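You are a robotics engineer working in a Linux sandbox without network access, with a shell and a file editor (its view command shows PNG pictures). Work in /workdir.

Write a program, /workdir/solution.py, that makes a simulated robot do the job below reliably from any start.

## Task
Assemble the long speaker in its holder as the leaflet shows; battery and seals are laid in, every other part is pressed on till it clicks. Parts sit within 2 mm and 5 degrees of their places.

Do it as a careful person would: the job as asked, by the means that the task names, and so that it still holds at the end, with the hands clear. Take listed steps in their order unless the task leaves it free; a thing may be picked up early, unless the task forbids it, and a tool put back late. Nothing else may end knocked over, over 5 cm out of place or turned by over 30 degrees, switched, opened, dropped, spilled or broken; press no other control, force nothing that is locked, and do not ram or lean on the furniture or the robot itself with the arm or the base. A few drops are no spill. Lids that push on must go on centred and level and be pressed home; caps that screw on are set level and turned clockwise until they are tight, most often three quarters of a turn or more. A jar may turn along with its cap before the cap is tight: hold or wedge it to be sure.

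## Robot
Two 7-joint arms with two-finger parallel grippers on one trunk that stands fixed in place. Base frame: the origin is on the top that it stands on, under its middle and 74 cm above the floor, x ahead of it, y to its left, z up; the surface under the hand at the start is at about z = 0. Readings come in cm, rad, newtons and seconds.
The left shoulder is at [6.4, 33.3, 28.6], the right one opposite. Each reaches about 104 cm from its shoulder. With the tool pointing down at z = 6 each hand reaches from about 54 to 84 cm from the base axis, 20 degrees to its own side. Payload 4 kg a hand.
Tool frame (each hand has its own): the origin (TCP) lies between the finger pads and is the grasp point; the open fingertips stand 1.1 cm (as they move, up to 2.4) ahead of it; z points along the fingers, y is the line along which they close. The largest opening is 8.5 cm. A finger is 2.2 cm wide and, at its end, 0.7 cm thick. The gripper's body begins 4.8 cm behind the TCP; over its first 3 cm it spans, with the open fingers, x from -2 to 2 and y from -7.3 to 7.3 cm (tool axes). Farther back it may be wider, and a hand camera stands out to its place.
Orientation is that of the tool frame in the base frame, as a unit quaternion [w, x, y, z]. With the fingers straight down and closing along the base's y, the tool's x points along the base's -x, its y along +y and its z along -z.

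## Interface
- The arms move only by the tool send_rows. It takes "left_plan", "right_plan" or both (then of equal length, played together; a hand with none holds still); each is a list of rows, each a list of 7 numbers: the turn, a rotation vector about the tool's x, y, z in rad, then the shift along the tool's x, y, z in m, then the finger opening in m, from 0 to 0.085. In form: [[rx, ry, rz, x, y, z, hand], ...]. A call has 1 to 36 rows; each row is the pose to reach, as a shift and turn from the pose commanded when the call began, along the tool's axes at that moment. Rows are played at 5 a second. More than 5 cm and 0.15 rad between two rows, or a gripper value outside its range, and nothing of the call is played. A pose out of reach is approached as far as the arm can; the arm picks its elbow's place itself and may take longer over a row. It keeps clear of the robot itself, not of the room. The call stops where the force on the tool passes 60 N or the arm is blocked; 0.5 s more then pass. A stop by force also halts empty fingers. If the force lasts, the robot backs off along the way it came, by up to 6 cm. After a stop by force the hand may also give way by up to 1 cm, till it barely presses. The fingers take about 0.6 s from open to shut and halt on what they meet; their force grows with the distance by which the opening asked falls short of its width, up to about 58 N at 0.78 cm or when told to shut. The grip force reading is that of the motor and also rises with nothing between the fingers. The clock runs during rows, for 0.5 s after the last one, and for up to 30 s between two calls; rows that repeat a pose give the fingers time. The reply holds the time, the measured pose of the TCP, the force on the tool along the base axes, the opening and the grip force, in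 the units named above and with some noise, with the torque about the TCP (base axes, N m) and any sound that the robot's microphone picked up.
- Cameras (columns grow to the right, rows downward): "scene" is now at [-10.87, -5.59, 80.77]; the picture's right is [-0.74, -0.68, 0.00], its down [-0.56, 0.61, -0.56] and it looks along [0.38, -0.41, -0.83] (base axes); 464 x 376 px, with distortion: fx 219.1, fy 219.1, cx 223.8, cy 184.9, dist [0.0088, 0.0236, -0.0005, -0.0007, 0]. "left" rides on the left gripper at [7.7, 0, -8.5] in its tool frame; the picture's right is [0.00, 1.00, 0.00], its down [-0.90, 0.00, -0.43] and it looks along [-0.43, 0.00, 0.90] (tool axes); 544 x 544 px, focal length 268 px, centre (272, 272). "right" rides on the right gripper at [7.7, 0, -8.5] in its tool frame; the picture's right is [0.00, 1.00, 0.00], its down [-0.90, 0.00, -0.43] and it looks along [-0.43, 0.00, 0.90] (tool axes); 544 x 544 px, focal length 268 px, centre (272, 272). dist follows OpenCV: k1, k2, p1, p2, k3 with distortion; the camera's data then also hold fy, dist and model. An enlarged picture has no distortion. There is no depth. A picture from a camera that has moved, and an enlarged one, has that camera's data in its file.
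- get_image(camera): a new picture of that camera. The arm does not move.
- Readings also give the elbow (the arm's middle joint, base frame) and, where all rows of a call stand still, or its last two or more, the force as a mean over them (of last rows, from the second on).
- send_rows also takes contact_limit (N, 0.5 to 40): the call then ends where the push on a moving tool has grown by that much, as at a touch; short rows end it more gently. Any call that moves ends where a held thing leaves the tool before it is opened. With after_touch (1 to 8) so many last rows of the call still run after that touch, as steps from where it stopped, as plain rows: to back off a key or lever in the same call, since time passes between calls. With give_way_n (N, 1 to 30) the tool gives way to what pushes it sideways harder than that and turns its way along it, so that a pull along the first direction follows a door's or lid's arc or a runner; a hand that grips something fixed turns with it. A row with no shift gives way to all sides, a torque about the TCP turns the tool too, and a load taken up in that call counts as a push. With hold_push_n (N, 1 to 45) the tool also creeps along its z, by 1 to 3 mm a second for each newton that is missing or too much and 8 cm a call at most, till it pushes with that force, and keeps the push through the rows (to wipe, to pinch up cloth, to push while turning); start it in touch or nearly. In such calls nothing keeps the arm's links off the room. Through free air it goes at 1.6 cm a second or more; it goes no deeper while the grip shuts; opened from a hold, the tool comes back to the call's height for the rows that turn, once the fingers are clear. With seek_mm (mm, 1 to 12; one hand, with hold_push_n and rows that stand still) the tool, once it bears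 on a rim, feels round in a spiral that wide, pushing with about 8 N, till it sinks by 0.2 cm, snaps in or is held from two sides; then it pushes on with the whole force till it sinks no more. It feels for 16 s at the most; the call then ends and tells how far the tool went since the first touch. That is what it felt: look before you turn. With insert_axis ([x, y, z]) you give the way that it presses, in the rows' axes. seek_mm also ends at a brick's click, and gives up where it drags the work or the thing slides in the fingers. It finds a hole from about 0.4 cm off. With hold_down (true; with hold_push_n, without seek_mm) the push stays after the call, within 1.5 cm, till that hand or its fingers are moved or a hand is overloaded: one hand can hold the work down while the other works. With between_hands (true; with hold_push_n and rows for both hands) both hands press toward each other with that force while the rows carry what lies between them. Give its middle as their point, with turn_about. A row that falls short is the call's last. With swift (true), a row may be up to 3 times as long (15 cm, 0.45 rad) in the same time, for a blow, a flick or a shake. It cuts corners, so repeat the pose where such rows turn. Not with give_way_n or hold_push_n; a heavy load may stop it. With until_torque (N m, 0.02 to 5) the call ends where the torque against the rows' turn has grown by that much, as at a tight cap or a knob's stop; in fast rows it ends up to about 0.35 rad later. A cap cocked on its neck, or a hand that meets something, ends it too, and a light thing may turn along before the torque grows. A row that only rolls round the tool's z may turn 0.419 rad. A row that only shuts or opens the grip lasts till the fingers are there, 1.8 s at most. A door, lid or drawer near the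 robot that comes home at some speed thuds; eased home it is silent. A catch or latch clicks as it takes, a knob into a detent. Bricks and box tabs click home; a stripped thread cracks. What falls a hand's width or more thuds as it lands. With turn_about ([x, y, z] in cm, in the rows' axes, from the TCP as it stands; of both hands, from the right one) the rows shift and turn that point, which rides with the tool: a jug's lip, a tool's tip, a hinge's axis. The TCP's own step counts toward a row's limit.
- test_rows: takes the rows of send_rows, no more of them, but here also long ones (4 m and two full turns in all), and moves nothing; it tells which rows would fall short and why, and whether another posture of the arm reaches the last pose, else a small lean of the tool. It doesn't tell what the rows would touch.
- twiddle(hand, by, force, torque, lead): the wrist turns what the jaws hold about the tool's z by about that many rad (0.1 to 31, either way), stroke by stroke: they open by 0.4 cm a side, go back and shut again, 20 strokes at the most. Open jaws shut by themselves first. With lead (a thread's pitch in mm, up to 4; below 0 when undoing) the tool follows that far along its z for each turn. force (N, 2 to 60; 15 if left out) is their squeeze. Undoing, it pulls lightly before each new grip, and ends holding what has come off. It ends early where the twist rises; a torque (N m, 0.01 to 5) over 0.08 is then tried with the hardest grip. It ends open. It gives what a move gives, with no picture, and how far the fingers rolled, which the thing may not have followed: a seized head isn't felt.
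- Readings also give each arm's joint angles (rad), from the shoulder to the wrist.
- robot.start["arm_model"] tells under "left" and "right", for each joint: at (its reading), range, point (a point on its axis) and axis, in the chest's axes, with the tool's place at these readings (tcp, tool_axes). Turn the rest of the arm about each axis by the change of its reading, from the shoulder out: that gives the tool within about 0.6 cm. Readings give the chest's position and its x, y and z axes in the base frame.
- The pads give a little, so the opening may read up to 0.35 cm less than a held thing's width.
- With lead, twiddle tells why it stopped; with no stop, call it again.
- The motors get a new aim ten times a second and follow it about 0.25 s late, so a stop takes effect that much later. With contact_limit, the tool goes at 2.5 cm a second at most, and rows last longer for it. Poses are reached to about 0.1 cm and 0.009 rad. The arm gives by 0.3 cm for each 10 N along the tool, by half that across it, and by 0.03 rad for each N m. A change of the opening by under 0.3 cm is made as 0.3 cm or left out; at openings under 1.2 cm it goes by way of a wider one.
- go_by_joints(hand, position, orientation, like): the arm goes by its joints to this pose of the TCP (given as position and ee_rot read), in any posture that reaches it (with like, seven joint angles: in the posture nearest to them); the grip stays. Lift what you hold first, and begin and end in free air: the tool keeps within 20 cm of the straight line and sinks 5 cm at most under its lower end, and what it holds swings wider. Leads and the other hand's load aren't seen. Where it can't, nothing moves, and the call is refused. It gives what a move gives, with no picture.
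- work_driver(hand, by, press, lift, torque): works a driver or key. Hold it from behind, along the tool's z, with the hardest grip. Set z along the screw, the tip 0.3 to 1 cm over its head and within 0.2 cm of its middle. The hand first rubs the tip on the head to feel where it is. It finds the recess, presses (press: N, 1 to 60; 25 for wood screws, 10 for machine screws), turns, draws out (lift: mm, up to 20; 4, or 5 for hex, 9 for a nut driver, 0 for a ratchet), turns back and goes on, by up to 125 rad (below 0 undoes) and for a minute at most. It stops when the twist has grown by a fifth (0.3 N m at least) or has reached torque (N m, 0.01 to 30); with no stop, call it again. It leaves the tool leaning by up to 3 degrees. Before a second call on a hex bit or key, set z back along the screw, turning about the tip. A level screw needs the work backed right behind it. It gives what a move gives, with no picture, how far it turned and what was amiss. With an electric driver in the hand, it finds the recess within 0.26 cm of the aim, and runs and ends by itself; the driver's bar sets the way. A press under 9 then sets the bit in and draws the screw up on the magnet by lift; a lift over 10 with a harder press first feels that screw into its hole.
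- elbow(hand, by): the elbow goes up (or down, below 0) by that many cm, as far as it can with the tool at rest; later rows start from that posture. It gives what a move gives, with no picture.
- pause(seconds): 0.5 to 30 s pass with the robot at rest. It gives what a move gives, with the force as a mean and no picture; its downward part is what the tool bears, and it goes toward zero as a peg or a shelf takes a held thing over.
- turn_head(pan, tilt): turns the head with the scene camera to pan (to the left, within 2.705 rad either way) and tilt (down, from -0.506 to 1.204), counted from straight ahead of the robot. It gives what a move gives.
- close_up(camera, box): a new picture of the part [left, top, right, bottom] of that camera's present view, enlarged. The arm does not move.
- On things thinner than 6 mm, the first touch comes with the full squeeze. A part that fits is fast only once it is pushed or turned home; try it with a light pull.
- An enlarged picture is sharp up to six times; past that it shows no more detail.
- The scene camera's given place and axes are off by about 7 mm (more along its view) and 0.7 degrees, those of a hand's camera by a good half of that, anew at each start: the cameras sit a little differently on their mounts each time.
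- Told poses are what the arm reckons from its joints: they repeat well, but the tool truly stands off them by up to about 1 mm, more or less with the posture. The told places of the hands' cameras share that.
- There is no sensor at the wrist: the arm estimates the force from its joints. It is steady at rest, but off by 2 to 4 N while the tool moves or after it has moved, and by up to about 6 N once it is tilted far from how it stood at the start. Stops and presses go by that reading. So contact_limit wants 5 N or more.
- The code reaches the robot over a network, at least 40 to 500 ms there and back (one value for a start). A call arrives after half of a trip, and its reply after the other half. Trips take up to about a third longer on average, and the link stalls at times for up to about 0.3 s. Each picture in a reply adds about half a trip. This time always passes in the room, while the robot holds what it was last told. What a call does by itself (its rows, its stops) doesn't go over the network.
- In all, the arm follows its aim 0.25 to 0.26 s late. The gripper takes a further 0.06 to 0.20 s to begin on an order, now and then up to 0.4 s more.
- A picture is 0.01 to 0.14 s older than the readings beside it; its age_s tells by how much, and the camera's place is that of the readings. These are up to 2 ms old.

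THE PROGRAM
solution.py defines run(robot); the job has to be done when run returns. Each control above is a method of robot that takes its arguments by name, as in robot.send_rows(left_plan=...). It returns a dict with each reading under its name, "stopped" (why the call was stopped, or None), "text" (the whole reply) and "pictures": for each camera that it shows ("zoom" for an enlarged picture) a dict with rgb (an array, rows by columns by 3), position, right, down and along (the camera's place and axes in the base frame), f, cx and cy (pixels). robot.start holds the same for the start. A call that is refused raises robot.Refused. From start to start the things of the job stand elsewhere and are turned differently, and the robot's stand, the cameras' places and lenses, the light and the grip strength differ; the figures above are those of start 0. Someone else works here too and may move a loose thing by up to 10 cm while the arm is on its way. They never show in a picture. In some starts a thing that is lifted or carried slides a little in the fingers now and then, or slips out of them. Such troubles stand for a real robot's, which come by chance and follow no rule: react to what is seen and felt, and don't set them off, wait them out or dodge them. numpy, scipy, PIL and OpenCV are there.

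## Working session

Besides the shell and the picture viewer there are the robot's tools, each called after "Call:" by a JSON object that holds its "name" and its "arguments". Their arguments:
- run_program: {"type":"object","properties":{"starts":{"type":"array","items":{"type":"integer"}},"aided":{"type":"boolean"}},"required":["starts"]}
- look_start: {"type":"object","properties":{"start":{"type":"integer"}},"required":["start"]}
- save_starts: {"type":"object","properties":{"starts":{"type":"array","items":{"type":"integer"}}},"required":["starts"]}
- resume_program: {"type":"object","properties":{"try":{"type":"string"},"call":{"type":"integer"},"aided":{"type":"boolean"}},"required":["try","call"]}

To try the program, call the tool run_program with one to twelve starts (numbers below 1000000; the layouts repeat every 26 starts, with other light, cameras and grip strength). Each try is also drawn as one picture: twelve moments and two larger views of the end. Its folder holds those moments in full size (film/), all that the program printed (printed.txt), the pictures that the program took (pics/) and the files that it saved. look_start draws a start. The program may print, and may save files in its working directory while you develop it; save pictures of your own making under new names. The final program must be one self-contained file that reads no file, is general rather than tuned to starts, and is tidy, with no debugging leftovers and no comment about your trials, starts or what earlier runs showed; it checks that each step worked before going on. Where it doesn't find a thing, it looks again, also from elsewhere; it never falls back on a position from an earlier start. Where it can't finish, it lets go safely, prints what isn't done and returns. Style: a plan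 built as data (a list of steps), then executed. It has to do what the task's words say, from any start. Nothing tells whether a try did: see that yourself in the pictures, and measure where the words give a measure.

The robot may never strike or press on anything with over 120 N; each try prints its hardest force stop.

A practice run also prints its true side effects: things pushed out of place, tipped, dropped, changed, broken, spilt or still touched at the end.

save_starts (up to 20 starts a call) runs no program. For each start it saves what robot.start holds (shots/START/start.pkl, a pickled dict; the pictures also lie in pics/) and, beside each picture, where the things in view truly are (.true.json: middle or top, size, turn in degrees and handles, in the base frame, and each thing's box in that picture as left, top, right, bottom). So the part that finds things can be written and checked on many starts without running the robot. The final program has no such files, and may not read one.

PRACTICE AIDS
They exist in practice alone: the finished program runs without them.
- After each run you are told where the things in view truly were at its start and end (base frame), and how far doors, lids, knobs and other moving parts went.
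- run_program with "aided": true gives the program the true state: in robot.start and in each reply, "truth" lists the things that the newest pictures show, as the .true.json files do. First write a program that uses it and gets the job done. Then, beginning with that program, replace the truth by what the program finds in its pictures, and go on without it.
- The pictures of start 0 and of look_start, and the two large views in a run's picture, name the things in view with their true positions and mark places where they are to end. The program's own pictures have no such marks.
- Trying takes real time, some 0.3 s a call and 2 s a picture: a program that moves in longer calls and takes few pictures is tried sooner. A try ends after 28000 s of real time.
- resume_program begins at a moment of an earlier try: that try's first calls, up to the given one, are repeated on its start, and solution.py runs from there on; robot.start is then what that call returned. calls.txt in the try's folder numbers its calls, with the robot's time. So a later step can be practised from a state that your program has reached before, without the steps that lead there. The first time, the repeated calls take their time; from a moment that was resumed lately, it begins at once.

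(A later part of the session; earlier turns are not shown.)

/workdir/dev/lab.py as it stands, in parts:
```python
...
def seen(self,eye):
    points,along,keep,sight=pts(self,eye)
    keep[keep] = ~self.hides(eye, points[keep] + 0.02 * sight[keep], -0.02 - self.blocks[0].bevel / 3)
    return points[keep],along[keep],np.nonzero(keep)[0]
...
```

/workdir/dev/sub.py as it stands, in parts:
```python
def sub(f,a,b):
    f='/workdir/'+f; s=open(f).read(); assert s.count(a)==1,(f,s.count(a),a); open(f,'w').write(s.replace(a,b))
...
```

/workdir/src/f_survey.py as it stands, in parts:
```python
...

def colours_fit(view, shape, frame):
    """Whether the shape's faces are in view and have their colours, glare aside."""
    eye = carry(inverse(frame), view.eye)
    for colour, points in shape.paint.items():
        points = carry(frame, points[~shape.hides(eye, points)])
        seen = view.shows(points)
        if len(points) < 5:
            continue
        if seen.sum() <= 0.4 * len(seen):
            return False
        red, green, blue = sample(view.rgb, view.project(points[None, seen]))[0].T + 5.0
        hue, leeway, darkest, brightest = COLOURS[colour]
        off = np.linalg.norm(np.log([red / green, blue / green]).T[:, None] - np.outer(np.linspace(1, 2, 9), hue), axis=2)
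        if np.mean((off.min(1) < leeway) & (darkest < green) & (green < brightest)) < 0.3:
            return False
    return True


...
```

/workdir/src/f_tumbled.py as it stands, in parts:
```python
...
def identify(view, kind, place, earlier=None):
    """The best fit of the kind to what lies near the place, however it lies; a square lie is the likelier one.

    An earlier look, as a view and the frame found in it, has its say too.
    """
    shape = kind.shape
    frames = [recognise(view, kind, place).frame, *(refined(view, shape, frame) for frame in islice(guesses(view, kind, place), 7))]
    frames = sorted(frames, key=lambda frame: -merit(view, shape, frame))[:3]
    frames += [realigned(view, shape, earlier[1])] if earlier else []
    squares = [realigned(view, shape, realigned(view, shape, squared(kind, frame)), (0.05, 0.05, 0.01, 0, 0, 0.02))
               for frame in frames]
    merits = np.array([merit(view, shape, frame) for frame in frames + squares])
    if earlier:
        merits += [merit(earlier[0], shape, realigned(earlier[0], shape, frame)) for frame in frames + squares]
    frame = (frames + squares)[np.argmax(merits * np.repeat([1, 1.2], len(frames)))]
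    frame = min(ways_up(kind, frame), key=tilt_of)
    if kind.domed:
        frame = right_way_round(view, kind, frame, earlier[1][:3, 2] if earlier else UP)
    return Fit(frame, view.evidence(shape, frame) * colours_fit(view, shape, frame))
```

```bash
cd /workdir && sed -n 300,600p src/h_job.py
```

```text
        scene, ways, balls = self.scene, [], placed(part.frame, balls_of(part.kind.shape))
        for other in scene.loose:
            if other is not part and other.view is None and clearance(balls, [(other.kind.shape, other.frame)]) < 2:
                frames = twins(other.kind, other.frame)
                picking = self.ranked(other.kind, other.kind.grips, lambda hold: scene.pick_strain(hold, other, frames))
                ways += [Way(CLEARING_COST + picking[hold], other, scene.pick_strain(hold, other, frames)[1], hold, spot)
                         for hold in list(picking)[:2] if (spot := scene.spot_for(other, hold)) is not None]
        return ways

    def choose(self, step):
        """The handiest way to get on with a part for the step; one that has fallen comes first."""
        ways, parts = [], self.scene.parts(step.kind)
        for part in [part for part in parts if part.view] or parts:
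            ways += tilt_of(part.frame) < UPRIGHT and self.ways_to_seat(step, part) or self.ways_to_right(part)
            ways += self.ways_to_clear(part)
        if not ways:
            raise Trouble("no hand can take it from where it lies" if parts else "it is not to be found")
        return min(ways, key=lambda way: way.cost)

    # -- handling parts

    def inspect(self, way):
        """Brings the hand over the part and looks at it; tells whether it lies as the hold needs it to."""
        scene, part, kind, self.hold = self.scene, way.part, way.part.kind, way.hold
        opening = min(way.hold.grip.width + 2.5, WIDE_OPEN)
        hand = self.bring(way.hold.side, max(opening, 5.0) if part.view else opening, shifted(way.frame @ way.hold.tool, HOVER * UP))
        if HOLDER.box.outside(carry(inverse(scene.shell), part.middle)) < 2:
            scene.align(hand.look_at(HOLDER, scene.shell, 0))
        view = hand.look_at(kind.shape, way.frame, 1.0, scene.things(part))
        found = identify(view, kind, part.middle, (part.view, way.frame)) if part.view else locate(view, kind, way.frame)
        if found.match < (0.33 if part.view and not part.doubtful else 0.4):
            scene.decoys += [part.frame] if part.doubtful else []
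            scene.loose.remove(part)
            raise Trouble("it is no longer where it was")
        part.frame = twin_like(kind, found.frame, way.frame) if part.view else on_table(found.frame)
        part.frame, part.doubtful = min(ways_up(kind, part.frame), key=lambda frame: tilt_of(frame) > np.pi - 0.5), False
        return (angle_between(part.frame, way.frame) < 0.2 and (way.spot is not None or tilt_of(part.frame) < UPRIGHT)
                and scene.pick_strain(way.hold, part, [part.frame], 0.08)[0] < np.inf)

    def take(self, part, hold):
        """Closes the fingers on the part that the hand is over."""
        hand, grip, tool = self.hand, hold.grip, part.frame @ hold.tool
        hand.opening = grip.width + APPROACH
        depth = carry(part.frame, part.kind.shape.skin)[:, 2].max() - bottom(tool, gripper_balls(round(hand.opening, 2)))
        hand.go(shifted(tool, (depth + 0.5) * UP), contact_limit=15)
        if hand.follow([tool, tool], 0.4, contact_limit=10) and hand.pose[2, 3] > tool[2, 3] + 0.2:
            raise Trouble("the fingers meet something")
        hand.set_opening(grip.width - grip.squeeze)
        while not grip.seats and hand.width < hand.opening + 0.12 and hand.opening > max(grip.width - 1.5, 0.2):
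            hand.set_opening(hand.opening - 0.4)
        hand.part, hand.held, part.view, self.picked_from = part, inverse(hand.pose) @ part.frame, None, part.frame
        hand.feel_part()

    def sight_held(self, leeway):
        """Finds how the part really lies in the hand, and tells whether it has slid; a small one then has to be laid down."""
        hand, part, shape = self.hand, self.hand.part, self.hand.part.kind.shape
        view, pads = hand.look_at(shape, part.frame, 0.6), hand.pose @ pose((0, 0, tip_ahead(hand.width) - 0.3))
        steady = fit([view], shape, part.frame, leeway, pads)
        moved = find([view], shape, part.frame, (0.25, leeway[1] + 0.025, 0.25, 0.01, 0.08, 0.02), pads)
        slid = moved.match > steady.match + 0.1 and view.apart(shape, steady.frame, moved.frame) > 0.12
        part.frame = moved.frame if slid else steady.frame
        hand.held = inverse(hand.pose) @ part.frame
        if (moved.match < 0.58 or shape.radius < 3 or self.hold.grip.slide) if slid else steady.match < 0.28:
            raise Trouble("it has slid in the fingers")
        if slid:
            self.hold = replace(self.hold, tool=inverse(hand.held))
        return slid

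    def lay_down(self, spot):
        """Puts the held part on the table; how it lies is not known unless it was set down upright."""
        hand, part = self.hand, self.hand.part
        goal = spot @ inverse(hand.held)
        self.travel(hand, shifted(goal, 2.5 * UP))
        if not hand.follow([shifted(goal, 0.9 * UP)], 0.6, contact_limit=10):
            hand.follow([shifted(goal, -0.5 * UP)], 0.15, contact_limit=6)
        part.lost = tilt_of(spot) > 3 * UPRIGHT or abs(hand.pose[2, 3] - goal[2, 3]) > 0.3
        hand.part, part.frame = None, on_table(part.frame)
        hand.set_opening(hand.width + 1.0)
        hand.rise(HOVER)

    def fetch(self, step):
        """Takes a part for the step, upright and in a hold that can seat it."""
        for _ in range(10):
            way = self.choose(step)
            if self.inspect(way):
                hand = self.hand
                self.take(way.part, way.hold)
                if way.spot is None:
                    self.sight_held((0.1, 0.025 + abs(hand.width - way.hold.grip.width), 0.025, 0.005, 0.005, 0.02))
                    hand.rise(1.5)
                    return way.part
                hand.rise(1.5)
                self.lay_down(way.spot)
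                if way.part.lost:
                    self.search_round(way.spot[:3, 3], way.part.kind)
        raise Trouble("no hold suits it")

    def peeking(self, tool):
        """The tool pose moved aside so far that a long part in the hand leaves the shell's rim in view."""
        hand, scene, shape = self.hand, self.scene, self.hand.part.kind.shape
        rim, balls = carry(scene.shell, SHELL.blocks[0].outline(0.5)[0] + 4.8 * UP), gripper_balls(round(hand.width, 1))
        places = [shifted(tool, scene.shell[:3, 0] * way) for way in (-3.5, 3.5) if shape.radius > 6]
        places = [there for there in places
                  if reaches(hand.side, there) and room_for(hand.side, there, balls, scene.things(hand.part)) > 0.5]
        return max([tool, *places], key=lambda there: in_sight(there, rim, [(shape, there @ hand.held)]).sum())

    def aim_at_seat(self, step):
        """Brings the held part over its seat; gives the tool pose that seats the part."""
        hand, scene, part = self.hand, self.scene, self.hand.part
        height = max(assembly(scene.done).high[2] - step.seat[2], 0) + 1.0
        for _ in range(3):
            cost, seat = scene.seat_strain(self.hold, step, part, hand.joints[6])
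            if cost == np.inf:
                break
            seat = inverse(scene.shell) @ seat
            self.travel(hand, self.peeking(shifted(scene.shell @ seat, height * UP) @ inverse(hand.held)))
            if not self.sight_held((0.05, 0.03, 0.03, 0.01, 0.03, 0.02)):
                self.sight_shell(step, [(part.kind.shape, part.frame)])
                return self.shell @ seat @ inverse(hand.held)
        raise Trouble("it cannot be seated as it is held")

    def lower(self, step, goal):
        """Lowers the held part to its seat, feeling for the way in where it catches."""
        hand, axes = self.hand, self.scene.shell[:3, :2]
        search, hop = Search(step.free_along), np.zeros(3)
        hand.go(at_height(goal, hand.pose[2, 3]), stride=1)
        hand.follow([shifted(goal, 2.2 * UP)], 0.8, contact_limit=8)
        while True:
            hand.follow([shifted(goal, hop - 0.25 * UP)], 0.15, contact_limit=6)
            caught = hand.pose[2, 3] - goal[2, 3]
            if caught < step.entry:
                return
            while hand.pose[2, 3] - goal[2, 3] > caught - 0.15:
                missed = (hand.pose[:3, 3] - goal[:3, 3]) * (1, 1, 0)
                hand.aim = shifted(hand.aim, 0.6 * (missed - hop))
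                hop = axes @ search.next_after(missed @ axes)
                over, aside = (shifted(goal, place + (caught + 0.15) * UP) for place in (missed, hop))
                hand.play([over, over, aside, aside, *[shifted(aside, -0.45 * UP)] * 2], loaded=True)

    def let_go(self):
        """Frees the fingers; where the shell leaves them no room to open, they slide off the part's end."""
        hand, grip = self.hand, self.hold.grip
        hand.part = None
        for slide in (grip.slide, 0.8, 0.8):
            hand.set_opening(grip.width + grip.slack + 0.1 * (grip.slide > 0))
            if grip.slide:
                hand.follow([shifted(hand.pose, self.scene.shell[:3, 0] * slide)] * 2, 0.25)
                hand.set_opening(grip.width - 0.6)
            if hand.width < hand.opening + 0.3:
                break
        hand.follow([shifted(hand.pose, 4 * UP)], 0.5)

    def put_in(self, step):
        """Takes a part to the step's seat and leaves it there."""
        part = self.fetch(step)
        goal = self.aim_at_seat(step)
        self.lower(step, goal)
        if step.clicks and not self.hold.grip.drop:
            self.hand.press(13, self.hand.pose[2, 3] - goal[2, 3] + 0.15)
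        self.let_go()
        self.pressed_in_vain = False
        return part

    def wipe(self, step, tool):
        """Sweeps the shut fingertips round just over the collar, so that a ring that has caught on it drops."""
        hand, opening = self.hand, self.hand.opening
        path = wiping_path(pose((*carry(self.shell, step.seat)[:2], tool[2, 3] + 0.24), tool[:3, :3]), step.collar + 0.17)
        hand.opening = 0.0
        hand.go(shifted(path[0], UP), stride=0.8)
        hand.follow([*path, path[0], shifted(path[0], UP)], 0.3)
        hand.opening = opening

    def hover_to_press(self, step, part):
        """Brings a hand over the step's seat; gives the tool pose in which its fingertips are on the seated part."""
        scene = self.scene
        seats, things = twins(step.kind, scene.shell @ pose(step.seat)), scene.things(part)
        choices = self.ranked(step.kind, step.kind.presses, lambda hold: best_twin(hold, seats, hold.grip.width, things, 0.02))
        if not choices:
            raise Trouble("no hand can press it")
        hold = next(iter(choices))
        tool = self.shell @ inverse(scene.shell) @ best_twin(hold, seats, hold.grip.width, things, 0.02)[1] @ hold.tool
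        self.bring(hold.side, hold.grip.width, shifted(tool, HOVER * UP))
        return tool

    def press_home(self, step, part):
        """Presses the part with the fingertips: firmly where it has to click, else lightly."""
        tool, hand = self.hover_to_press(step, part), self.hand
        if step.collar:
            self.wipe(step, tool)
        hand.go(shifted(tool, 1.2 * UP), stride=1, contact_limit=10)
        hand.follow([shifted(tool, -0.3 * UP)], 0.15, contact_limit=6)
        hand.press(52 if step.clicks else 12, 0.8)
        hand.follow([shifted(hand.pose, UP)], 0.5)
        hand.rise(HOVER - 1)

    def sits(self, step, part):
        """Makes sure by sight that a part that is only laid in lies in its seat."""
        frame, aside, above = self.sight_seat(step)
        if frame is None:
            part.lost = True
            raise Trouble("it is not at its seat")
        part.frame = frame
        return aside < 0.2 and above < 0.22

    def clicks(self):
        return sum(hand.clicks for hand in self.hands.values())

    def install(self, step, part, clicks):
        """Puts a part in, unless one already lies at the seat, and presses till it is home."""
        part = part or self.put_in(step)
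        for _ in range(3):
            if not step.clicks or self.clicks() == clicks:
                self.press_home(step, part)
            if self.clicks() > clicks if step.clicks else self.sits(step, part):
                self.scene.loose.remove(part)
                self.scene.done += (step,)
                return
        self.pressed_in_vain = True
        raise Trouble("it does not click" if step.clicks else "it lies askew")

    def free_hand(self):
        """Backs the hand off, and lays down what it holds: at a free spot, or else where it came from."""
        hand = self.hand
        if not hand.part:
            hand.set_opening(max(hand.opening, hand.width + 0.3))
        hand.follow([shifted(hand.pose, np.clip(15 - hand.pose[2, 3], 0, HOVER) * UP)], 0.5, contact_limit=20)
        if hand.part:
            hold = replace(self.hold, tool=inverse(hand.held))
            spot = self.scene.spot_for(hand.part, hold, landing(hand.part.kind, hand.part.frame, hold)[0])
            self.lay_down(self.picked_from if spot is None else spot)

    def left_in_seat(self, step):
        """The part that lies at the step's seat and only has to be pressed, if there is one."""
        self.shell = self.scene.shell
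        for part in self.scene.parts(step.kind):
            if not self.pressed_in_vain and gap(pose(part.middle), self.shell @ pose(step.seat)) < 0.8:
                self.hover_to_press(step, part)
                frame, aside, above = self.sight_seat(step)
                if aside < 0.3 and above < step.entry + 0.3:
                    part.frame, part.lost = frame, False
                    return part
        return None

    def recover(self, step, clicks):
        """Empties the hand and looks again round the place of the trouble; gives a part that has got into its seat."""
        scene, place = self.scene, self.hand.pose[:3, 3]
        self.failed_holds.append(self.hold)
        if step.clicks and self.clicks() > clicks:
            self.hand.part = None
            self.free_hand()
            return min(scene.parts(step.kind), key=lambda part: gap(part.frame, scene.shell @ pose(step.seat)))
        self.free_hand()
        if part := self.left_in_seat(step):
            return part
        for part in scene.parts(step.kind):
            part.lost |= part.view is not None or part.kind.domed or scene.over_shell(part.middle)
        self.search_round(place, step.kind)
        return self.left_in_seat(step)

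    def perform(self, step):
        self.failed_holds, self.pressed_in_vain, clicks = [], False, self.clicks()
        for attempt in range(ATTEMPTS):
            try:
                return self.install(step, self.recover(step, clicks) if attempt else None, clicks)
            except Exception as trouble:
                print(f"{step.name}: {trouble}")
        raise Trouble(f"the {step.name} could not be put in")


def run(robot):
    job = Job(robot)
    try:
        job.find_workplace()
        job.survey(KINDS)
        for step in PLAN:
            job.perform(step)
    except Exception as trouble:
        print(f"Stopped: {trouble}")
    try:
        job.free_hand()
        job.park(job.hand)
    except Exception as trouble:
        print(f"While drawing back: {trouble}")
    undone = [step.name for step in PLAN[len(job.scene.done):]]
    print(f"Not done: {', '.join(undone)}." if undone else "The speaker is assembled.")
```

```bash
cd /workdir && cat dev/dbg.py dev/build.sh dev/lg.sh dev/r.py dev/drop.py; nproc; free -g
```

```text
import pickle, time, os, sys, traceback
from PIL import Image
np.set_printoptions(precision=3,suppress=True,linewidth=200)
class Enough(BaseException): pass
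COUNT=[0]; LOG=[None]; NCALL=[0]; LAST=[{}]; T0=time.time(); JOB=[None]
def log(*a):
    if LOG[0] is None: LOG[0]=open('log.txt','a',buffering=1)
    print(f'[{NCALL[0]}]',*a,file=LOG[0])
def kname(k): return k.name.replace(' ','_')
def shape_name(s):
    for k in KINDS:
        if k.shape is s: return kname(k)
    return {id(LEAFLET):'leaflet',id(SHELL_IN_HOLDER):'holder'}.get(id(s),'fingers' if isinstance(s,FingerEdges) else 'shell')
def keep(name,view,**kw):
    pickle.dump(dict(png=cv2.imencode('.png',view.rgb)[1],camera=view.camera,f=view.focal,c=view.centre+.5,tool=view.known[0][1] if view.known else None,
        width=-1 if not view.known else round(2*(view.known[0][0].blocks[0].y-.35),1),**kw),open(name+'.pkl','wb'))
def state(job):
    s=job.scene
    return dict(loose=[(kname(p.kind),p.frame) for p in s.loose if not p.lost],done=len(s.done),shell=s.shell,bench=s.bench,leaf=[f for sh,f in s.furniture if sh is LEAFLET],
      hands={k:(h.mount_error,h.offset,h.opening) for k,h in job.hands.items()},working=job.hand.side if job.hand else None)
_find=find
def find(views,shape,frame,leeway,pivot=None,grain=.06):
    found=_find(views,shape,frame,leeway,pivot,grain); tag=sys._getframe(1).f_code.co_name
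    if tag=='<listcomp>': tag=sys._getframe(2).f_code.co_name
    if tag in('locate','refined','realigned'): return found
    COUNT[0]+=1; name=f"{COUNT[0]:03d}_{tag}_{shape_name(shape)}"; view=views[0]
    log('FIND',name,'match %.2f'%found.match,step_of(inverse(frame)@found.frame),'at',found.frame[:3,3].round(2),round(np.degrees(yaw_of(found.frame))))
    draw(view,shape,found.frame,name)
    keep(name,view,before=frame,frame=found.frame,leeway=leeway,pivot=pivot,state=state(JOB[0]),match=found.match)
    return found
_locate=locate
def locate(view,kind,frame):
    found=_locate(view,kind,frame); tag=sys._getframe(1).f_code.co_name
    if tag=='inspect' or tag=='take_stock' and found.match<.5:
        COUNT[0]+=1; name=f"{COUNT[0]:03d}_{tag}_{kname(kind)}"
        log('LOCATE',name,'match %.2f'%found.match,step_of(inverse(frame)@found.frame),'at',found.frame[:3,3].round(2),round(np.degrees(yaw_of(found.frame))))
        draw(view,kind.shape,found.frame,name); keep(name,view,before=frame,frame=found.frame,state=state(JOB[0]),match=found.match)
    return found
_identify=identify
def identify(view,kind,place,earlier=None):
    t=time.time(); found=_identify(view,kind,place,earlier); COUNT[0]+=1; name=f"{COUNT[0]:03d}_identify_{kname(kind)}"
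    log('IDENT',name,'match %.2f'%found.match,'at',carry(found.frame,kind.shape.middle).round(2),'up',found.frame[2,:3].round(2),'tilt',round(np.degrees(tilt_of(found.frame))),'%.0fs'%(time.time()-t))
    draw(view,kind.shape,found.frame,name); keep(name,view,place=place,frame=found.frame,state=state(JOB[0]),match=found.match)
    return found
_recognise=recognise
def recognise(view,kind,place):
    found=_recognise(view,kind,place); COUNT[0]+=1; name=f"{COUNT[0]:03d}_recognise_{kname(kind)}"
    log('RECOG',name,'match %.2f'%found.match,'at',found.frame[:3,3].round(2),round(np.degrees(yaw_of(found.frame))))
    draw(view,kind.shape,found.frame,name); keep(name,view,place=place,frame=found.frame,state=state(JOB[0]),match=found.match)
    return found
def draw(view,shape,frame,name):
    im=(255*(view.rgb/255.)**.7).astype(np.uint8)
    for u in view.edges(shape,frame)[1]: cv2.circle(im,(int(u[0]*16),int(u[1]*16)),10,(255,0,255),-1,cv2.LINE_AA,4)
    Image.fromarray(im).save(name+'.jpg',quality=85)
_fit=fit
def fit(views,shape,frame,leeway,pivot=None,*a,**k):
    found=_fit(views,shape,frame,leeway,pivot,*a,**k); tag=sys._getframe(1).f_code.co_name
    if tag in('sight_held','<lambda>'): log('FIT ',tag,'match %.2f'%found.match,step_of(inverse(frame)@found.frame))
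    return found
_sightings=sightings
def sightings(view,shape,turns,spots):
    r=_sightings(view,shape,turns,spots); r and r[0].match>.25 and log('  seen' if len(spots)>5 else '    zoom',shape_name(shape),' '.join('%.2f@%.1f,%.1f,%.1f'%(f.match,*f.frame[:3,3]) for f in r[:4])); return r
_round=Hand.look_round
def look_round(self):
    v=_round(self); COUNT[0]+=1; name=f'{COUNT[0]:03d}_round'; keep(name,v,state=state(JOB[0])); Image.fromarray(v.rgb).save(name+'.jpg',quality=85); log('ROUND',name,self.side,self.pose[:3,3].round()); return v
Hand.look_round=look_round
_read=Hand.read
def read(self,reply):
    _read(self,reply); f=sys._getframe(1); names=[]
    while f and len(names)<5:
        if f.f_code.co_name not in('play','g','<listcomp>'): names.append(f.f_code.co_name)
        f=f.f_back
    who=[n for n in names if n not in('follow','go','set_opening','rise','wrapped')]
    log('  ',self.side[0],names[0],who[0] if who else '',self.pose[:3,3].round(2),'F',self.force.round(0),'w',self.width,'g',reply[self.side+'_grip_force'],'t',reply['clock'],'j3 %.2f'%self.joints[2],reply.get('heard') or '',(self.stopped or '').replace('the force on the tool changed by as much as was asked','TOUCH').split('; the commanded')[0][:110])
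Hand.read=read
def wrap(name,show):
    f=getattr(Job,name)
    def wrapped(self,*a,**k):
        log(name.upper(),show(self,*a,**k))
        try: return f(self,*a,**k)
        except Trouble as e:
            if name in('install','recover'): log('TROUBLE',e)
            if name=='install' and ('to be found' in str(e) or 'no hand can' in str(e)):
                LAST[0]['n']=LAST[0].get('n',0)+1
                if LAST[0]['n']>3: raise Enough('lost')
            raise
        except Exception:
            if name in('install','recover'): log('BUG',traceback.format_exc()[-1500:]); print('BUG',traceback.format_exc()[-300:])
            raise
    setattr(Job,name,wrapped)
def save(job,step):
    if len(job.scene.done)>=UNTIL: raise Enough('enough')
    pickle.dump(state(job),open(f'state_{NCALL[0]}.pkl','wb')); return step.name+f' real {time.time()-T0:.0f}'
wrap('perform',save); wrap('install',lambda j,s,p,c:s.name+(' IN SEAT' if p else '')); wrap('recover',lambda j,s,c:'')
def show_way(j,w):
    h=w.hold; g=h.grip; t=w.frame@h.tool
    return f'{kname(w.part.kind)} {w.part.middle.round(1)} tilt {np.degrees(tilt_of(w.frame)):.0f} {h.side} lean {np.degrees(h.lean):.0f} w {g.width:.1f} low {g.low:.2f} gcost {g.cost:.1f} cost {w.cost:.1f} close {t[:3,1].round(2)}'+('' if w.spot is None else f' -> spot {w.spot[:3,3].round(1)} tilt {np.degrees(tilt_of(w.spot)):.0f}')
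wrap('inspect',show_way)
wrap('lay_down',lambda j,s:f'{s[:3,3].round(1)} tilt {np.degrees(np.arccos(min(1,s[2,2]))):.0f}'); wrap('lower',lambda j,s,g:g[:3,3].round(2))
_choose=Job.choose
def choose(j,s):
    t=time.time()
    try: return _choose(j,s)
    finally: log('choose took %.1f'%(time.time()-t))
Job.choose=choose
DROPS={}
_travel=Job.travel
def travel(j,hand,goal):
    todo=DROPS.get(PLAN[len(j.scene.done)].name) if hand.part and sys._getframe(1).f_code.co_name=='aim_at_seat' else None
    if not todo: return _travel(j,hand,goal)
    where,height,tip=todo.pop(0)
    if where=='here': hand.rise(height)
    else:
        _travel(j,hand,goal); hand.go(shifted(hand.pose,j.scene.shell[:3,:3]@np.array([*where,height])),stride=1)
    if tip: hand.go(hand.pose@pose(axes=turn('y',tip)))
    log('DROP',where,height,hand.part.frame[:3,3].round(1)); w=hand.opening; part=hand.part; hand.part=None
    hand.set_opening(hand.width+1.5); hand.part=part; hand.set_opening(w); raise Trouble('test drop')
Job.travel=travel
_seat=Job.sight_seat
def sight_seat(j,s): r=_seat(j,s); log('SEAT aside %.2f above %.2f'%r[1:]); return r
Job.sight_seat=sight_seat
_init=Job.__init__
def init(self,robot): _init(self,robot); JOB[0]=self
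Job.__init__=init
class Counted:
    def __init__(s,r): s.r=r; s.start=r.start; s.Refused=r.Refused
    def __getattr__(s,k):
        f=getattr(s.r,k)
        def g(**kw):
            NCALL[0]+=1
            try: r=f(**kw)
            except s.Refused as e: log('REFUSED',k,str(e)[:200],np.round(kw.get('position',0),1),np.round(kw.get('like',0),2)); raise
            if k=='close_up' and r.get('heard'): log('   heard',r['heard'])
            return r
        return g
BYNAME={**{k.name:k for k in KINDS},**{kname(k):k for k in KINDS}}
def load_state(job,d):
    s=job.scene; s.loose=[Part(BYNAME[k],f) for k,f in d["loose"] if k in BYNAME]; s.done=tuple(PLAN[:d['done']]); s.shell=d['shell']; s.bench=d['bench']
    s.furniture+=[(SURROUNDINGS,s.bench)]+[(LEAFLET,f) for f in d['leaf']]; job.hand=job.hands[d['working']]
    for k,v in d['hands'].items(): h=job.hands[k]; h.mount_error,h.offset,h.opening=v
    job.spots=s.table_spots(); job.unseen=np.ones(len(job.spots))
RESUME=None; FALLEN=None; UNTIL=99; SETUP=None
_run=run
def run(robot):
    if callable(SETUP): SETUP(robot)
    if RESUME:
        d=pickle.load(open(RESUME,'rb')); d=d.get('state',d)
        NCALL[0]=FALLEN or int(RESUME.split('_')[-1][:-4]); Job.find_workplace=lambda job: load_state(job,d)
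        _p=Job.perform; Job.perform=lambda job,step: None if step in job.scene.done else _p(job,step)
        if FALLEN:
            _put=Job.put_in
            def put_in(job,step):
                Job.put_in=_put; h=job.hand; h.opening=h.width
                p=min(job.scene.parts(step.kind),key=lambda p:gap(p.frame,h.pose)); p.lost=True; p.frame=h.pose; raise Trouble('resumed after a fall')
            Job.put_in=put_in
    try: _run(Counted(robot))
    except Enough as e: print(e)
    except Exception: print(traceback.format_exc()[-900:])
    print('real',round(time.time()-T0),'calls',NCALL[0])
#!/bin/bash
# build.sh [extra dev files]: concatenates src + extras into solution.py
cd /workdir; cat src/*.py "$@" > solution.py; python -m py_compile solution.py && wc -l solution.py
#!/bin/bash
# lg.sh run [from] [to]: the log without plain moves
grep -v "^\[[0-9]*\]    [lr] \(swing_to\|follow swing\|follow glide\|follow wipe\|lift_elbow\).*j3 [-0-9.]*  $" /workdir/runs/$1*/log.txt | awk -v a=${2:-0} -v b=${3:-99999} -F'[][]' '$2>=a && $2<=b' | sed 's/stopped in row [0-9]* ([a-z]* hand): //; s/  */ /g' | cut -c1-${W:-160}
RESUME='/workdir/runs/037_start32/030_sight_shell_shell.pkl'; FALLEN=66; UNTIL=2

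# practice only: drops over the holder and the shell
SETS=[{'battery':[((2,2),.3,0)],'module':[((-3,.5),.3,0)],'first seal':[((3,1.5),.3,0)],'bass disc':[((2.5,.5),.3,0)],'grille':[((2,2.5),.3,0)]},
      {'battery clip':[((4,.8),.3,0)],'baffle':[((-2,2.2),.3,0)],'first driver':[((3,1),.3,0)],'button':[((-4,1),.3,0)]},
      {'board':[((-2,2),.3,0)],'second seal':[((-2.5,-1),.3,0)],'second driver':[((-4,3),.3,0)],'knob':[((-3,3),.3,0)]},
      {'battery clip':[((0,3.2),.3,0)],'module':[((3,-2),.3,0)],'bass disc':[((1,3.5),.3,0)],'button':[((-7,0),.3,0)]}]
def SETUP(robot):
    for n in range(99):
        try: os.mkdir(f'/workdir/dev/tick/{n}'); break
        except FileExistsError: pass
    DROPS.update(SETS[n%len(SETS)]); log('SET',n); print('SET',n)
2
               total        used        free      shared  buff/cache   available
Mem:               3           0           3           0           0           3
Swap:              0           0           0
```

```bash
cd /workdir && cat dev/sub.py && python - <<'E'
import sys; sys.path.insert(0,'dev')
from sub import *
sub('src/f_survey.py','''def colours_fit(view, shape, frame):
    """Whether the shape's faces are in view and have their colours, glare aside."""''','''def colours_fit(view, shape, frame, may_be_hidden=False):
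    """Whether the shape's faces are in view and have their colours, glare aside."""''')
sub('src/f_survey.py','''        if len(points) < 5:
            continue
        if seen.sum() <= 0.4 * len(seen):
            return False
''','''        hidden = seen.sum() <= 0.4 * len(seen)
        if len(points) < 5 or hidden and may_be_hidden:
            continue
        if hidden:
            return False
''')
sub('src/f_tumbled.py','colours_fit(view, shape, frame))','colours_fit(view, shape, frame, bool(earlier)))')
E
dev/build.sh dev/dbg.py
```

```text
def sub(f,a,b):
    f='/workdir/'+f; s=open(f).read(); assert s.count(a)==1,(f,s.count(a),a); open(f,'w').write(s.replace(a,b))
def between(f,a,b,new):
    """replace from a (incl.) up to b (excl.)"""
    f='/workdir/'+f; s=open(f).read(); assert s.count(a)==1,(f,s.count(a),a); i=s.index(a); j=s.index(b,i+1) if b else len(s); open(f,'w').write(s[:i]+new+s[j:])
2320 solution.py
```

Call:
{"name": "run_program", "arguments": {"starts": [75,67,60,61,63,64]}}

```text
start 75: the program ran to its end; ended at 1314 s after 627 calls; force stops 0; side effects: none; picture: runs/051_start75/film.png
truly, at the start (base frame, cm): battery pack middle [17.4, -26.4, 0.8], turned 97.0 degrees; orange seal middle [31.6, -57.0, 0.2], turned -167.0 degrees; orange seal middle [12.1, -49.9, 0.2], turned -135.0 degrees; white battery clip middle [16.1, -58.2, 0.7], turned 179.0 degrees; circuit board middle [27.1, -24.8, 2.2], turned -5.0 degrees; black baffle middle [36.1, -37.1, 0.9], turned -91.0 degrees; bar driver middle [16.0, -68.5, 1.3], turned 122.0 degrees; bar driver middle [29.0, -68.3, 1.3], turned -39.0 degrees; silver bass disc middle [4.7, -56.1, 0.8], turned 47.0 degrees; ribbed volume knob middle [9.3, -64.2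, 0.8], turned 60.0 degrees; orange power button middle [42.9, -43.4, 0.6], turned 161.0 degrees; long grille middle [39.7, -56.6, 0.8], turned -84.0 degrees; leaflet middle [57.9, 17.0, 13.3], turned -90.0 degrees; short divider middle [38.6, 0.8, 2.1], turned -180.0 degrees; header card middle [31.5, -8.8, 7.4], turned -180.0 degrees; small red speaker middle [39.5, 10.0, 3.4], turned -86.0 degrees
truly, at the end (base frame, cm): black baffle middle [24.0, -40.0, 5.1], turned -90.0 degrees; bar driver middle [24.0, -33.4, 5.2], turned 142.0 degrees; ribbed volume knob middle [25.1, -47.6, 6.2], turned 106.0 degrees; orange power button middle [22.5, -47.5, 6.0], turned 116.0 degrees; long grille middle [24.0, -38.1, 6.1], turned 90.0 degrees; long grey shell middle [24.0, -40.0, 2.8], turned -90.0 degrees
module: it does not go in
The speaker is assembled.
real 1159 calls 627

start 67: the program ran to its end; ended at 1247 s after 615 calls; force stops 0; side effects: none; picture: runs/051_start67/film.png
truly, at the start (base frame, cm): battery pack middle [17.5, -35.9, 0.8], turned -149.0 degrees; orange seal middle [32.2, -54.2, 0.2], turned 3.0 degrees; orange seal middle [19.2, -77.0, 0.2], turned 149.0 degrees; white battery clip middle [48.9, -50.1, 0.7], turned -46.0 degrees; circuit board middle [38.4, -21.2, 2.2], turned 32.0 degrees; red wireless module middle [20.4, -24.1, 0.5], turned 132.0 degrees; black baffle middle [40.3, -37.2, 0.9], turned 69.0 degrees; silver bass disc middle [48.2, -74.2, 0.8], turned 176.0 degrees; ribbed volume knob middle [39.0, -51.4, 0.8], turned 45.0 degrees; orange power button middle [46.8, -56.7, 0.6], turned 151.0 degrees; long grille middle [32.3, -64.1, 0.8], turned 153.0 degrees; header card middle [36.5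, -8.8, 7.4], turned -180.0 degrees; long divider middle [36.5, -5.6, 2.1], turned -180.0 degrees; price card middle [30.0, -2.4, 2.4], turned -180.0 degrees; short divider middle [43.6, 0.8, 2.1], turned -180.0 degrees; short divider middle [29.4, 0.8, 2.1], turned -180.0 degrees
truly, at the end (base frame, cm): circuit board middle [29.0, -44.8, 4.0], turned -90.0 degrees; red wireless module middle [29.0, -42.1, 2.5], turned 90.0 degrees; black baffle middle [29.0, -40.0, 5.1], turned -90.0 degrees; bar driver middle [29.0, -33.4, 5.2], turned -50.0 degrees; ribbed volume knob middle [30.2, -47.6, 6.2], turned 29.0 degrees; orange power button middle [27.6, -47.6, 6.0], turned 153.0 degrees; long grille middle [29.0, -38.1, 6.1], turned -90.0 degrees; long grey shell middle [29.0, -40.0, 2.8], turned -90.0 degrees
board: it is not between the fingers
board: it does not go in
board: it is not between the fingers
grille: it is not between the fingers
The speaker is assembled.
real 1193 calls 615

start 60: the program ran to its end; ended at 1168 s after 523 calls; force stops 0; side effects: none; picture: runs/051_start60/film.png
truly, at the start (base frame, cm): battery pack middle [9.2, 5.3, 0.8], turned 124.0 degrees; orange seal middle [19.1, -49.0, 0.2], turned -60.0 degrees; orange seal middle [8.5, -6.0, 0.2], turned -70.0 degrees; white battery clip middle [15.5, 6.6, 0.7], turned 167.0 degrees; circuit board middle [24.6, 13.2, 2.2], turned 176.0 degrees; red wireless module middle [31.0, 7.2, 0.5], turned 143.0 degrees; black baffle middle [30.6, -8.2, 0.9], turned -103.0 degrees; bar driver middle [-6.5, -19.0, 1.3], turned -178.0 degrees; bar driver middle [19.0, -23.9, 1.3], turned -147.0 degrees; silver bass disc middle [28.9, -43.5, 0.8], turned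 15.0 degrees; ribbed volume knob middle [2.6, -11.1, 0.8], turned -109.0 degrees; orange power button middle [17.3, -36.2, 0.6], turned 171.0 degrees; long grille middle [29.7, -27.8, 0.8], turned -107.0 degrees; leaflet middle [52.9, -10.0, 13.3], turned -90.0 degrees; header card middle [26.5, 21.2, 7.4], turned -180.0 degrees; long grey shell middle [19.0, -10.0, 2.8], turned -90.0 degrees
truly, at the end (base frame, cm): circuit board middle [19.0, -14.8, 4.0], turned -90.0 degrees; red wireless module middle [19.0, -12.1, 2.5], turned -90.0 degrees; black baffle middle [19.0, -10.0, 5.1], turned -90.0 degrees; ribbed volume knob middle [20.1, -17.6, 6.2], turned -79.0 degrees; orange power button middle [17.5, -17.6, 6.0], turned -174.0 degrees; long grille middle [19.0, -8.1, 6.1], turned -90.0 degrees; blue display tray middle [20.2, 47.0, 2.1], turned -90.0 degrees; small yellow speaker middle [34.5, 61.0, 3.4], turned -95.0 degrees; small blue speaker middle [34.5, 50.5, 3.4], turned -87.0 degrees
The speaker is assembled.
real 1087 calls 523

start 61: the program ran to its end; ended at 1168 s after 533 calls; force stops 0; side effects: none; picture: runs/051_start61/film.png
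truly, at the start (base frame, cm): battery pack middle [26.8, -32.6, 0.8], turned -43.0 degrees; orange seal middle [37.0, -78.1, 0.2], turned -42.0 degrees; orange seal middle [12.5, -53.9, 0.2], turned -170.0 degrees; white battery clip middle [19.9, -30.4, 0.7], turned 134.0 degrees; circuit board middle [15.9, -45.7, 2.2], turned 175.0 degrees; black baffle middle [41.6, -32.4, 0.9], turned -103.0 degrees; bar driver middle [38.4, -66.8, 1.3], turned 64.0 degrees; bar driver middle [22.7, -68.1, 1.3], turned -176.0 degrees; silver bass disc middle [9.8, -67.4, 0.8], turned 119.0 degrees; ribbed volume knob middle [39.2, -91.4, 0.8], turned 32.0 degrees; orange power button middle [40.5, -85.9, 0.6], turned 20.0 degrees; long grille middle [47.3, -66.6, 0.8], turned 103.0 degrees; small red speaker middle [44.5, 0.0, 3.4], turned -86.0 degrees; leaflet middle [62.9, 7.0, 13.3], turned -90.0 degrees; header card middle [36.5, -18.8, 7.4], turned -180.0 degrees; short divider middle [43.6, -9.2, 2.1], turned -180.0 degrees
truly, at the end (base frame, cm): battery pack middle [29.0, -45.0, 2.0], turned -90.0 degrees; black baffle middle [29.0, -50.0, 5.1], turned -90.0 degrees; ribbed volume knob middle [30.1, -57.6, 6.2], turned 27.0 degrees; orange power button middle [27.5, -57.6, 6.0], turned 39.0 degrees; long grille middle [29.0, -48.1, 6.1], turned 90.0 degrees; long grey shell middle [29.0, -50.0, 2.8], turned -90.0 degrees
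first seal: it is not between the fingers
knob: it is no longer where it was
The speaker is assembled.
real 1094 calls 533

start 63: the program ran to its end; ended at 1200 s after 562 calls; force stops 0; side effects: none; picture: runs/051_start63/film.png
truly, at the start (base frame, cm): battery pack middle [6.5, -14.5, 0.8], turned -107.0 degrees; orange seal middle [9.2, -65.8, 0.2], turned -44.0 degrees; orange seal middle [36.5, -61.3, 0.2], turned 10.0 degrees; white battery clip middle [21.1, -52.1, 0.7], turned 77.0 degrees; circuit board middle [26.5, -23.1, 2.2], turned -116.0 degrees; red wireless module middle [19.5, -16.2, 0.5], turned 89.0 degrees; black baffle middle [42.0, -22.4, 0.9], turned -63.0 degrees; bar driver middle [25.5, -60.3, 1.3], turned -158.0 degrees; bar driver middle [53.6, -65.9, 1.3], turned 40.0 degrees; ribbed volume knob middle [37.9, -54.1, 0.8], turned -92.0 degrees; orange power button middle [27.7, -54.7, 0.6], turned -121.0 degrees; long grille middle [16.4, -35.8, 0.8], turned -97.0 degrees; header card middle [36.5, -8.8, 7.4], turned -180.0 degrees; long divider middle [36.5, -5.6, 2.1], turned -180.0 degrees; price card middle [30.0, -2.4, 2.4], turned -180.0 degrees; short divider middle [43.6, 0.8, 2.1], turned -180.0 degrees
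truly, at the end (base frame, cm): circuit board middle [29.0, -44.8, 4.0], turned -90.0 degrees; red wireless module middle [29.0, -42.1, 2.5], turned -89.0 degrees; black baffle middle [29.0, -40.0, 5.1], turned -90.0 degrees; ribbed volume knob middle [30.2, -47.6, 6.2], turned -107.0 degrees; orange power button middle [27.6, -47.6, 6.0], turned -108.0 degrees; long grille middle [29.0, -38.1, 6.1], turned -90.0 degrees; long grey shell middle [29.0, -40.0, 2.8], turned -90.0 degrees
battery: it is not between the fingers
second driver: it is not between the fingers
The speaker is assembled.
real 1102 calls 562

start 64: the program ran to its end; ended at 939 s after 490 calls; force stops 0; side effects: none; picture: runs/051_start64/film.png
truly, at the start (base frame, cm): battery pack middle [36.9, -22.0, 0.8], turned 52.0 degrees; orange seal middle [14.7, -73.5, 0.2], turned -175.0 degrees; orange seal middle [12.6, -40.8, 0.2], turned -7.0 degrees; white battery clip middle [25.4, -56.6, 0.7], turned -146.0 degrees; circuit board middle [25.2, -21.1, 2.2], turned 6.0 degrees; red wireless module middle [12.1, -26.5, 0.5], turned 59.0 degrees; black baffle middle [43.6, -37.8, 0.9], turned -76.0 degrees; bar driver middle [23.8, -69.8, 1.3], turned 41.0 degrees; bar driver middle [12.6, -48.8, 1.3], turned 12.0 degrees; silver bass disc middle [40.8, -52.6, 0.8], turned 157.0 degrees; ribbed volume knob middle [11.7, -57.4, 0.8], turned -5.0 degrees; orange power button middle [55.2, -70.0, 0.6], turned 10.0 degrees; long grille middle [37.4, -65.1, 0.8], turned -117.0 degrees; header card middle [36.5, -8.8, 7.4], turned -180.0 degrees; short divider middle [43.6, 0.8, 2.1], turned -180.0 degrees; small red speaker middle [44.5, 10.0, 3.4], turned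 -86.0 degrees
truly, at the end (base frame, cm): battery pack middle [29.0, -34.9, 2.0], turned -90.0 degrees; circuit board middle [29.0, -44.7, 4.0], turned -90.0 degrees; black baffle middle [29.0, -39.9, 5.1], turned -90.0 degrees; ribbed volume knob middle [30.1, -47.6, 6.2], turned 144.0 degrees; orange power button middle [27.5, -47.5, 6.0], turned 10.0 degrees; long grille middle [29.0, -38.0, 6.1], turned -90.0 degrees; long grey shell middle [29.0, -39.9, 2.8], turned -90.0 degrees
The speaker is assembled.
real 880 calls 490
```

```bash
cd /workdir; ls runs/051_start75 | grep -v "^[0-9]" | head -30; grep -n "PERFORM\|TROUBLE\|BUG" runs/051_start75/log.txt runs/051_start67/log.txt | cut -c1-140
```

```text
calls.txt
film
film.png
log.txt
pics
printed.txt
solution.py
state_122.pkl
state_161.pkl
state_248.pkl
state_287.pkl
state_33.pkl
state_366.pkl
state_405.pkl
state_445.pkl
state_482.pkl
state_514.pkl
state_546.pkl
state_578.pkl
state_76.pkl
runs/051_start75/log.txt:62:[33] PERFORM battery real 87
runs/051_start75/log.txt:112:[76] PERFORM battery clip real 146
runs/051_start75/log.txt:165:[122] PERFORM board real 205
runs/051_start75/log.txt:211:[161] PERFORM module real 260
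runs/051_start75/log.txt:265:[205] TROUBLE it does not go in
runs/051_start75/log.txt:315:[248] PERFORM baffle real 429
runs/051_start75/log.txt:361:[287] PERFORM first seal real 496
runs/051_start75/log.txt:452:[366] PERFORM second seal real 676
runs/051_start75/log.txt:499:[405] PERFORM first driver real 750
runs/051_start75/log.txt:546:[445] PERFORM second driver real 830
runs/051_start75/log.txt:590:[482] PERFORM bass disc real 897
runs/051_start75/log.txt:629:[514] PERFORM button real 952
runs/051_start75/log.txt:668:[546] PERFORM knob real 1018
runs/051_start75/log.txt:707:[578] PERFORM grille real 1079
runs/051_start67/log.txt:66:[39] PERFORM battery real 106
runs/051_start67/log.txt:114:[80] PERFORM battery clip real 161
runs/051_start67/log.txt:158:[117] PERFORM board real 211
runs/051_start67/log.txt:173:[127] TROUBLE it is not between the fingers
runs/051_start67/log.txt:242:[185] TROUBLE it does not go in
runs/051_start67/log.txt:273:[211] TROUBLE it is not between the fingers
runs/051_start67/log.txt:325:[252] PERFORM module real 518
runs/051_start67/log.txt:380:[300] PERFORM baffle real 585
runs/051_start67/log.txt:419:[332] PERFORM first seal real 641
runs/051_start67/log.txt:461:[366] PERFORM second seal real 727
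runs/051_start67/log.txt:505:[402] PERFORM first driver real 805
runs/051_start67/log.txt:542:[432] PERFORM second driver real 864
runs/051_start67/log.txt:582:[465] PERFORM bass disc real 919
runs/051_start67/log.txt:621:[497] PERFORM button real 980
runs/051_start67/log.txt:650:[519] PERFORM knob real 1021
runs/051_start67/log.txt:687:[549] PERFORM grille real 1084
runs/051_start67/log.txt:702:[559] TROUBLE it is not between the fingers
```

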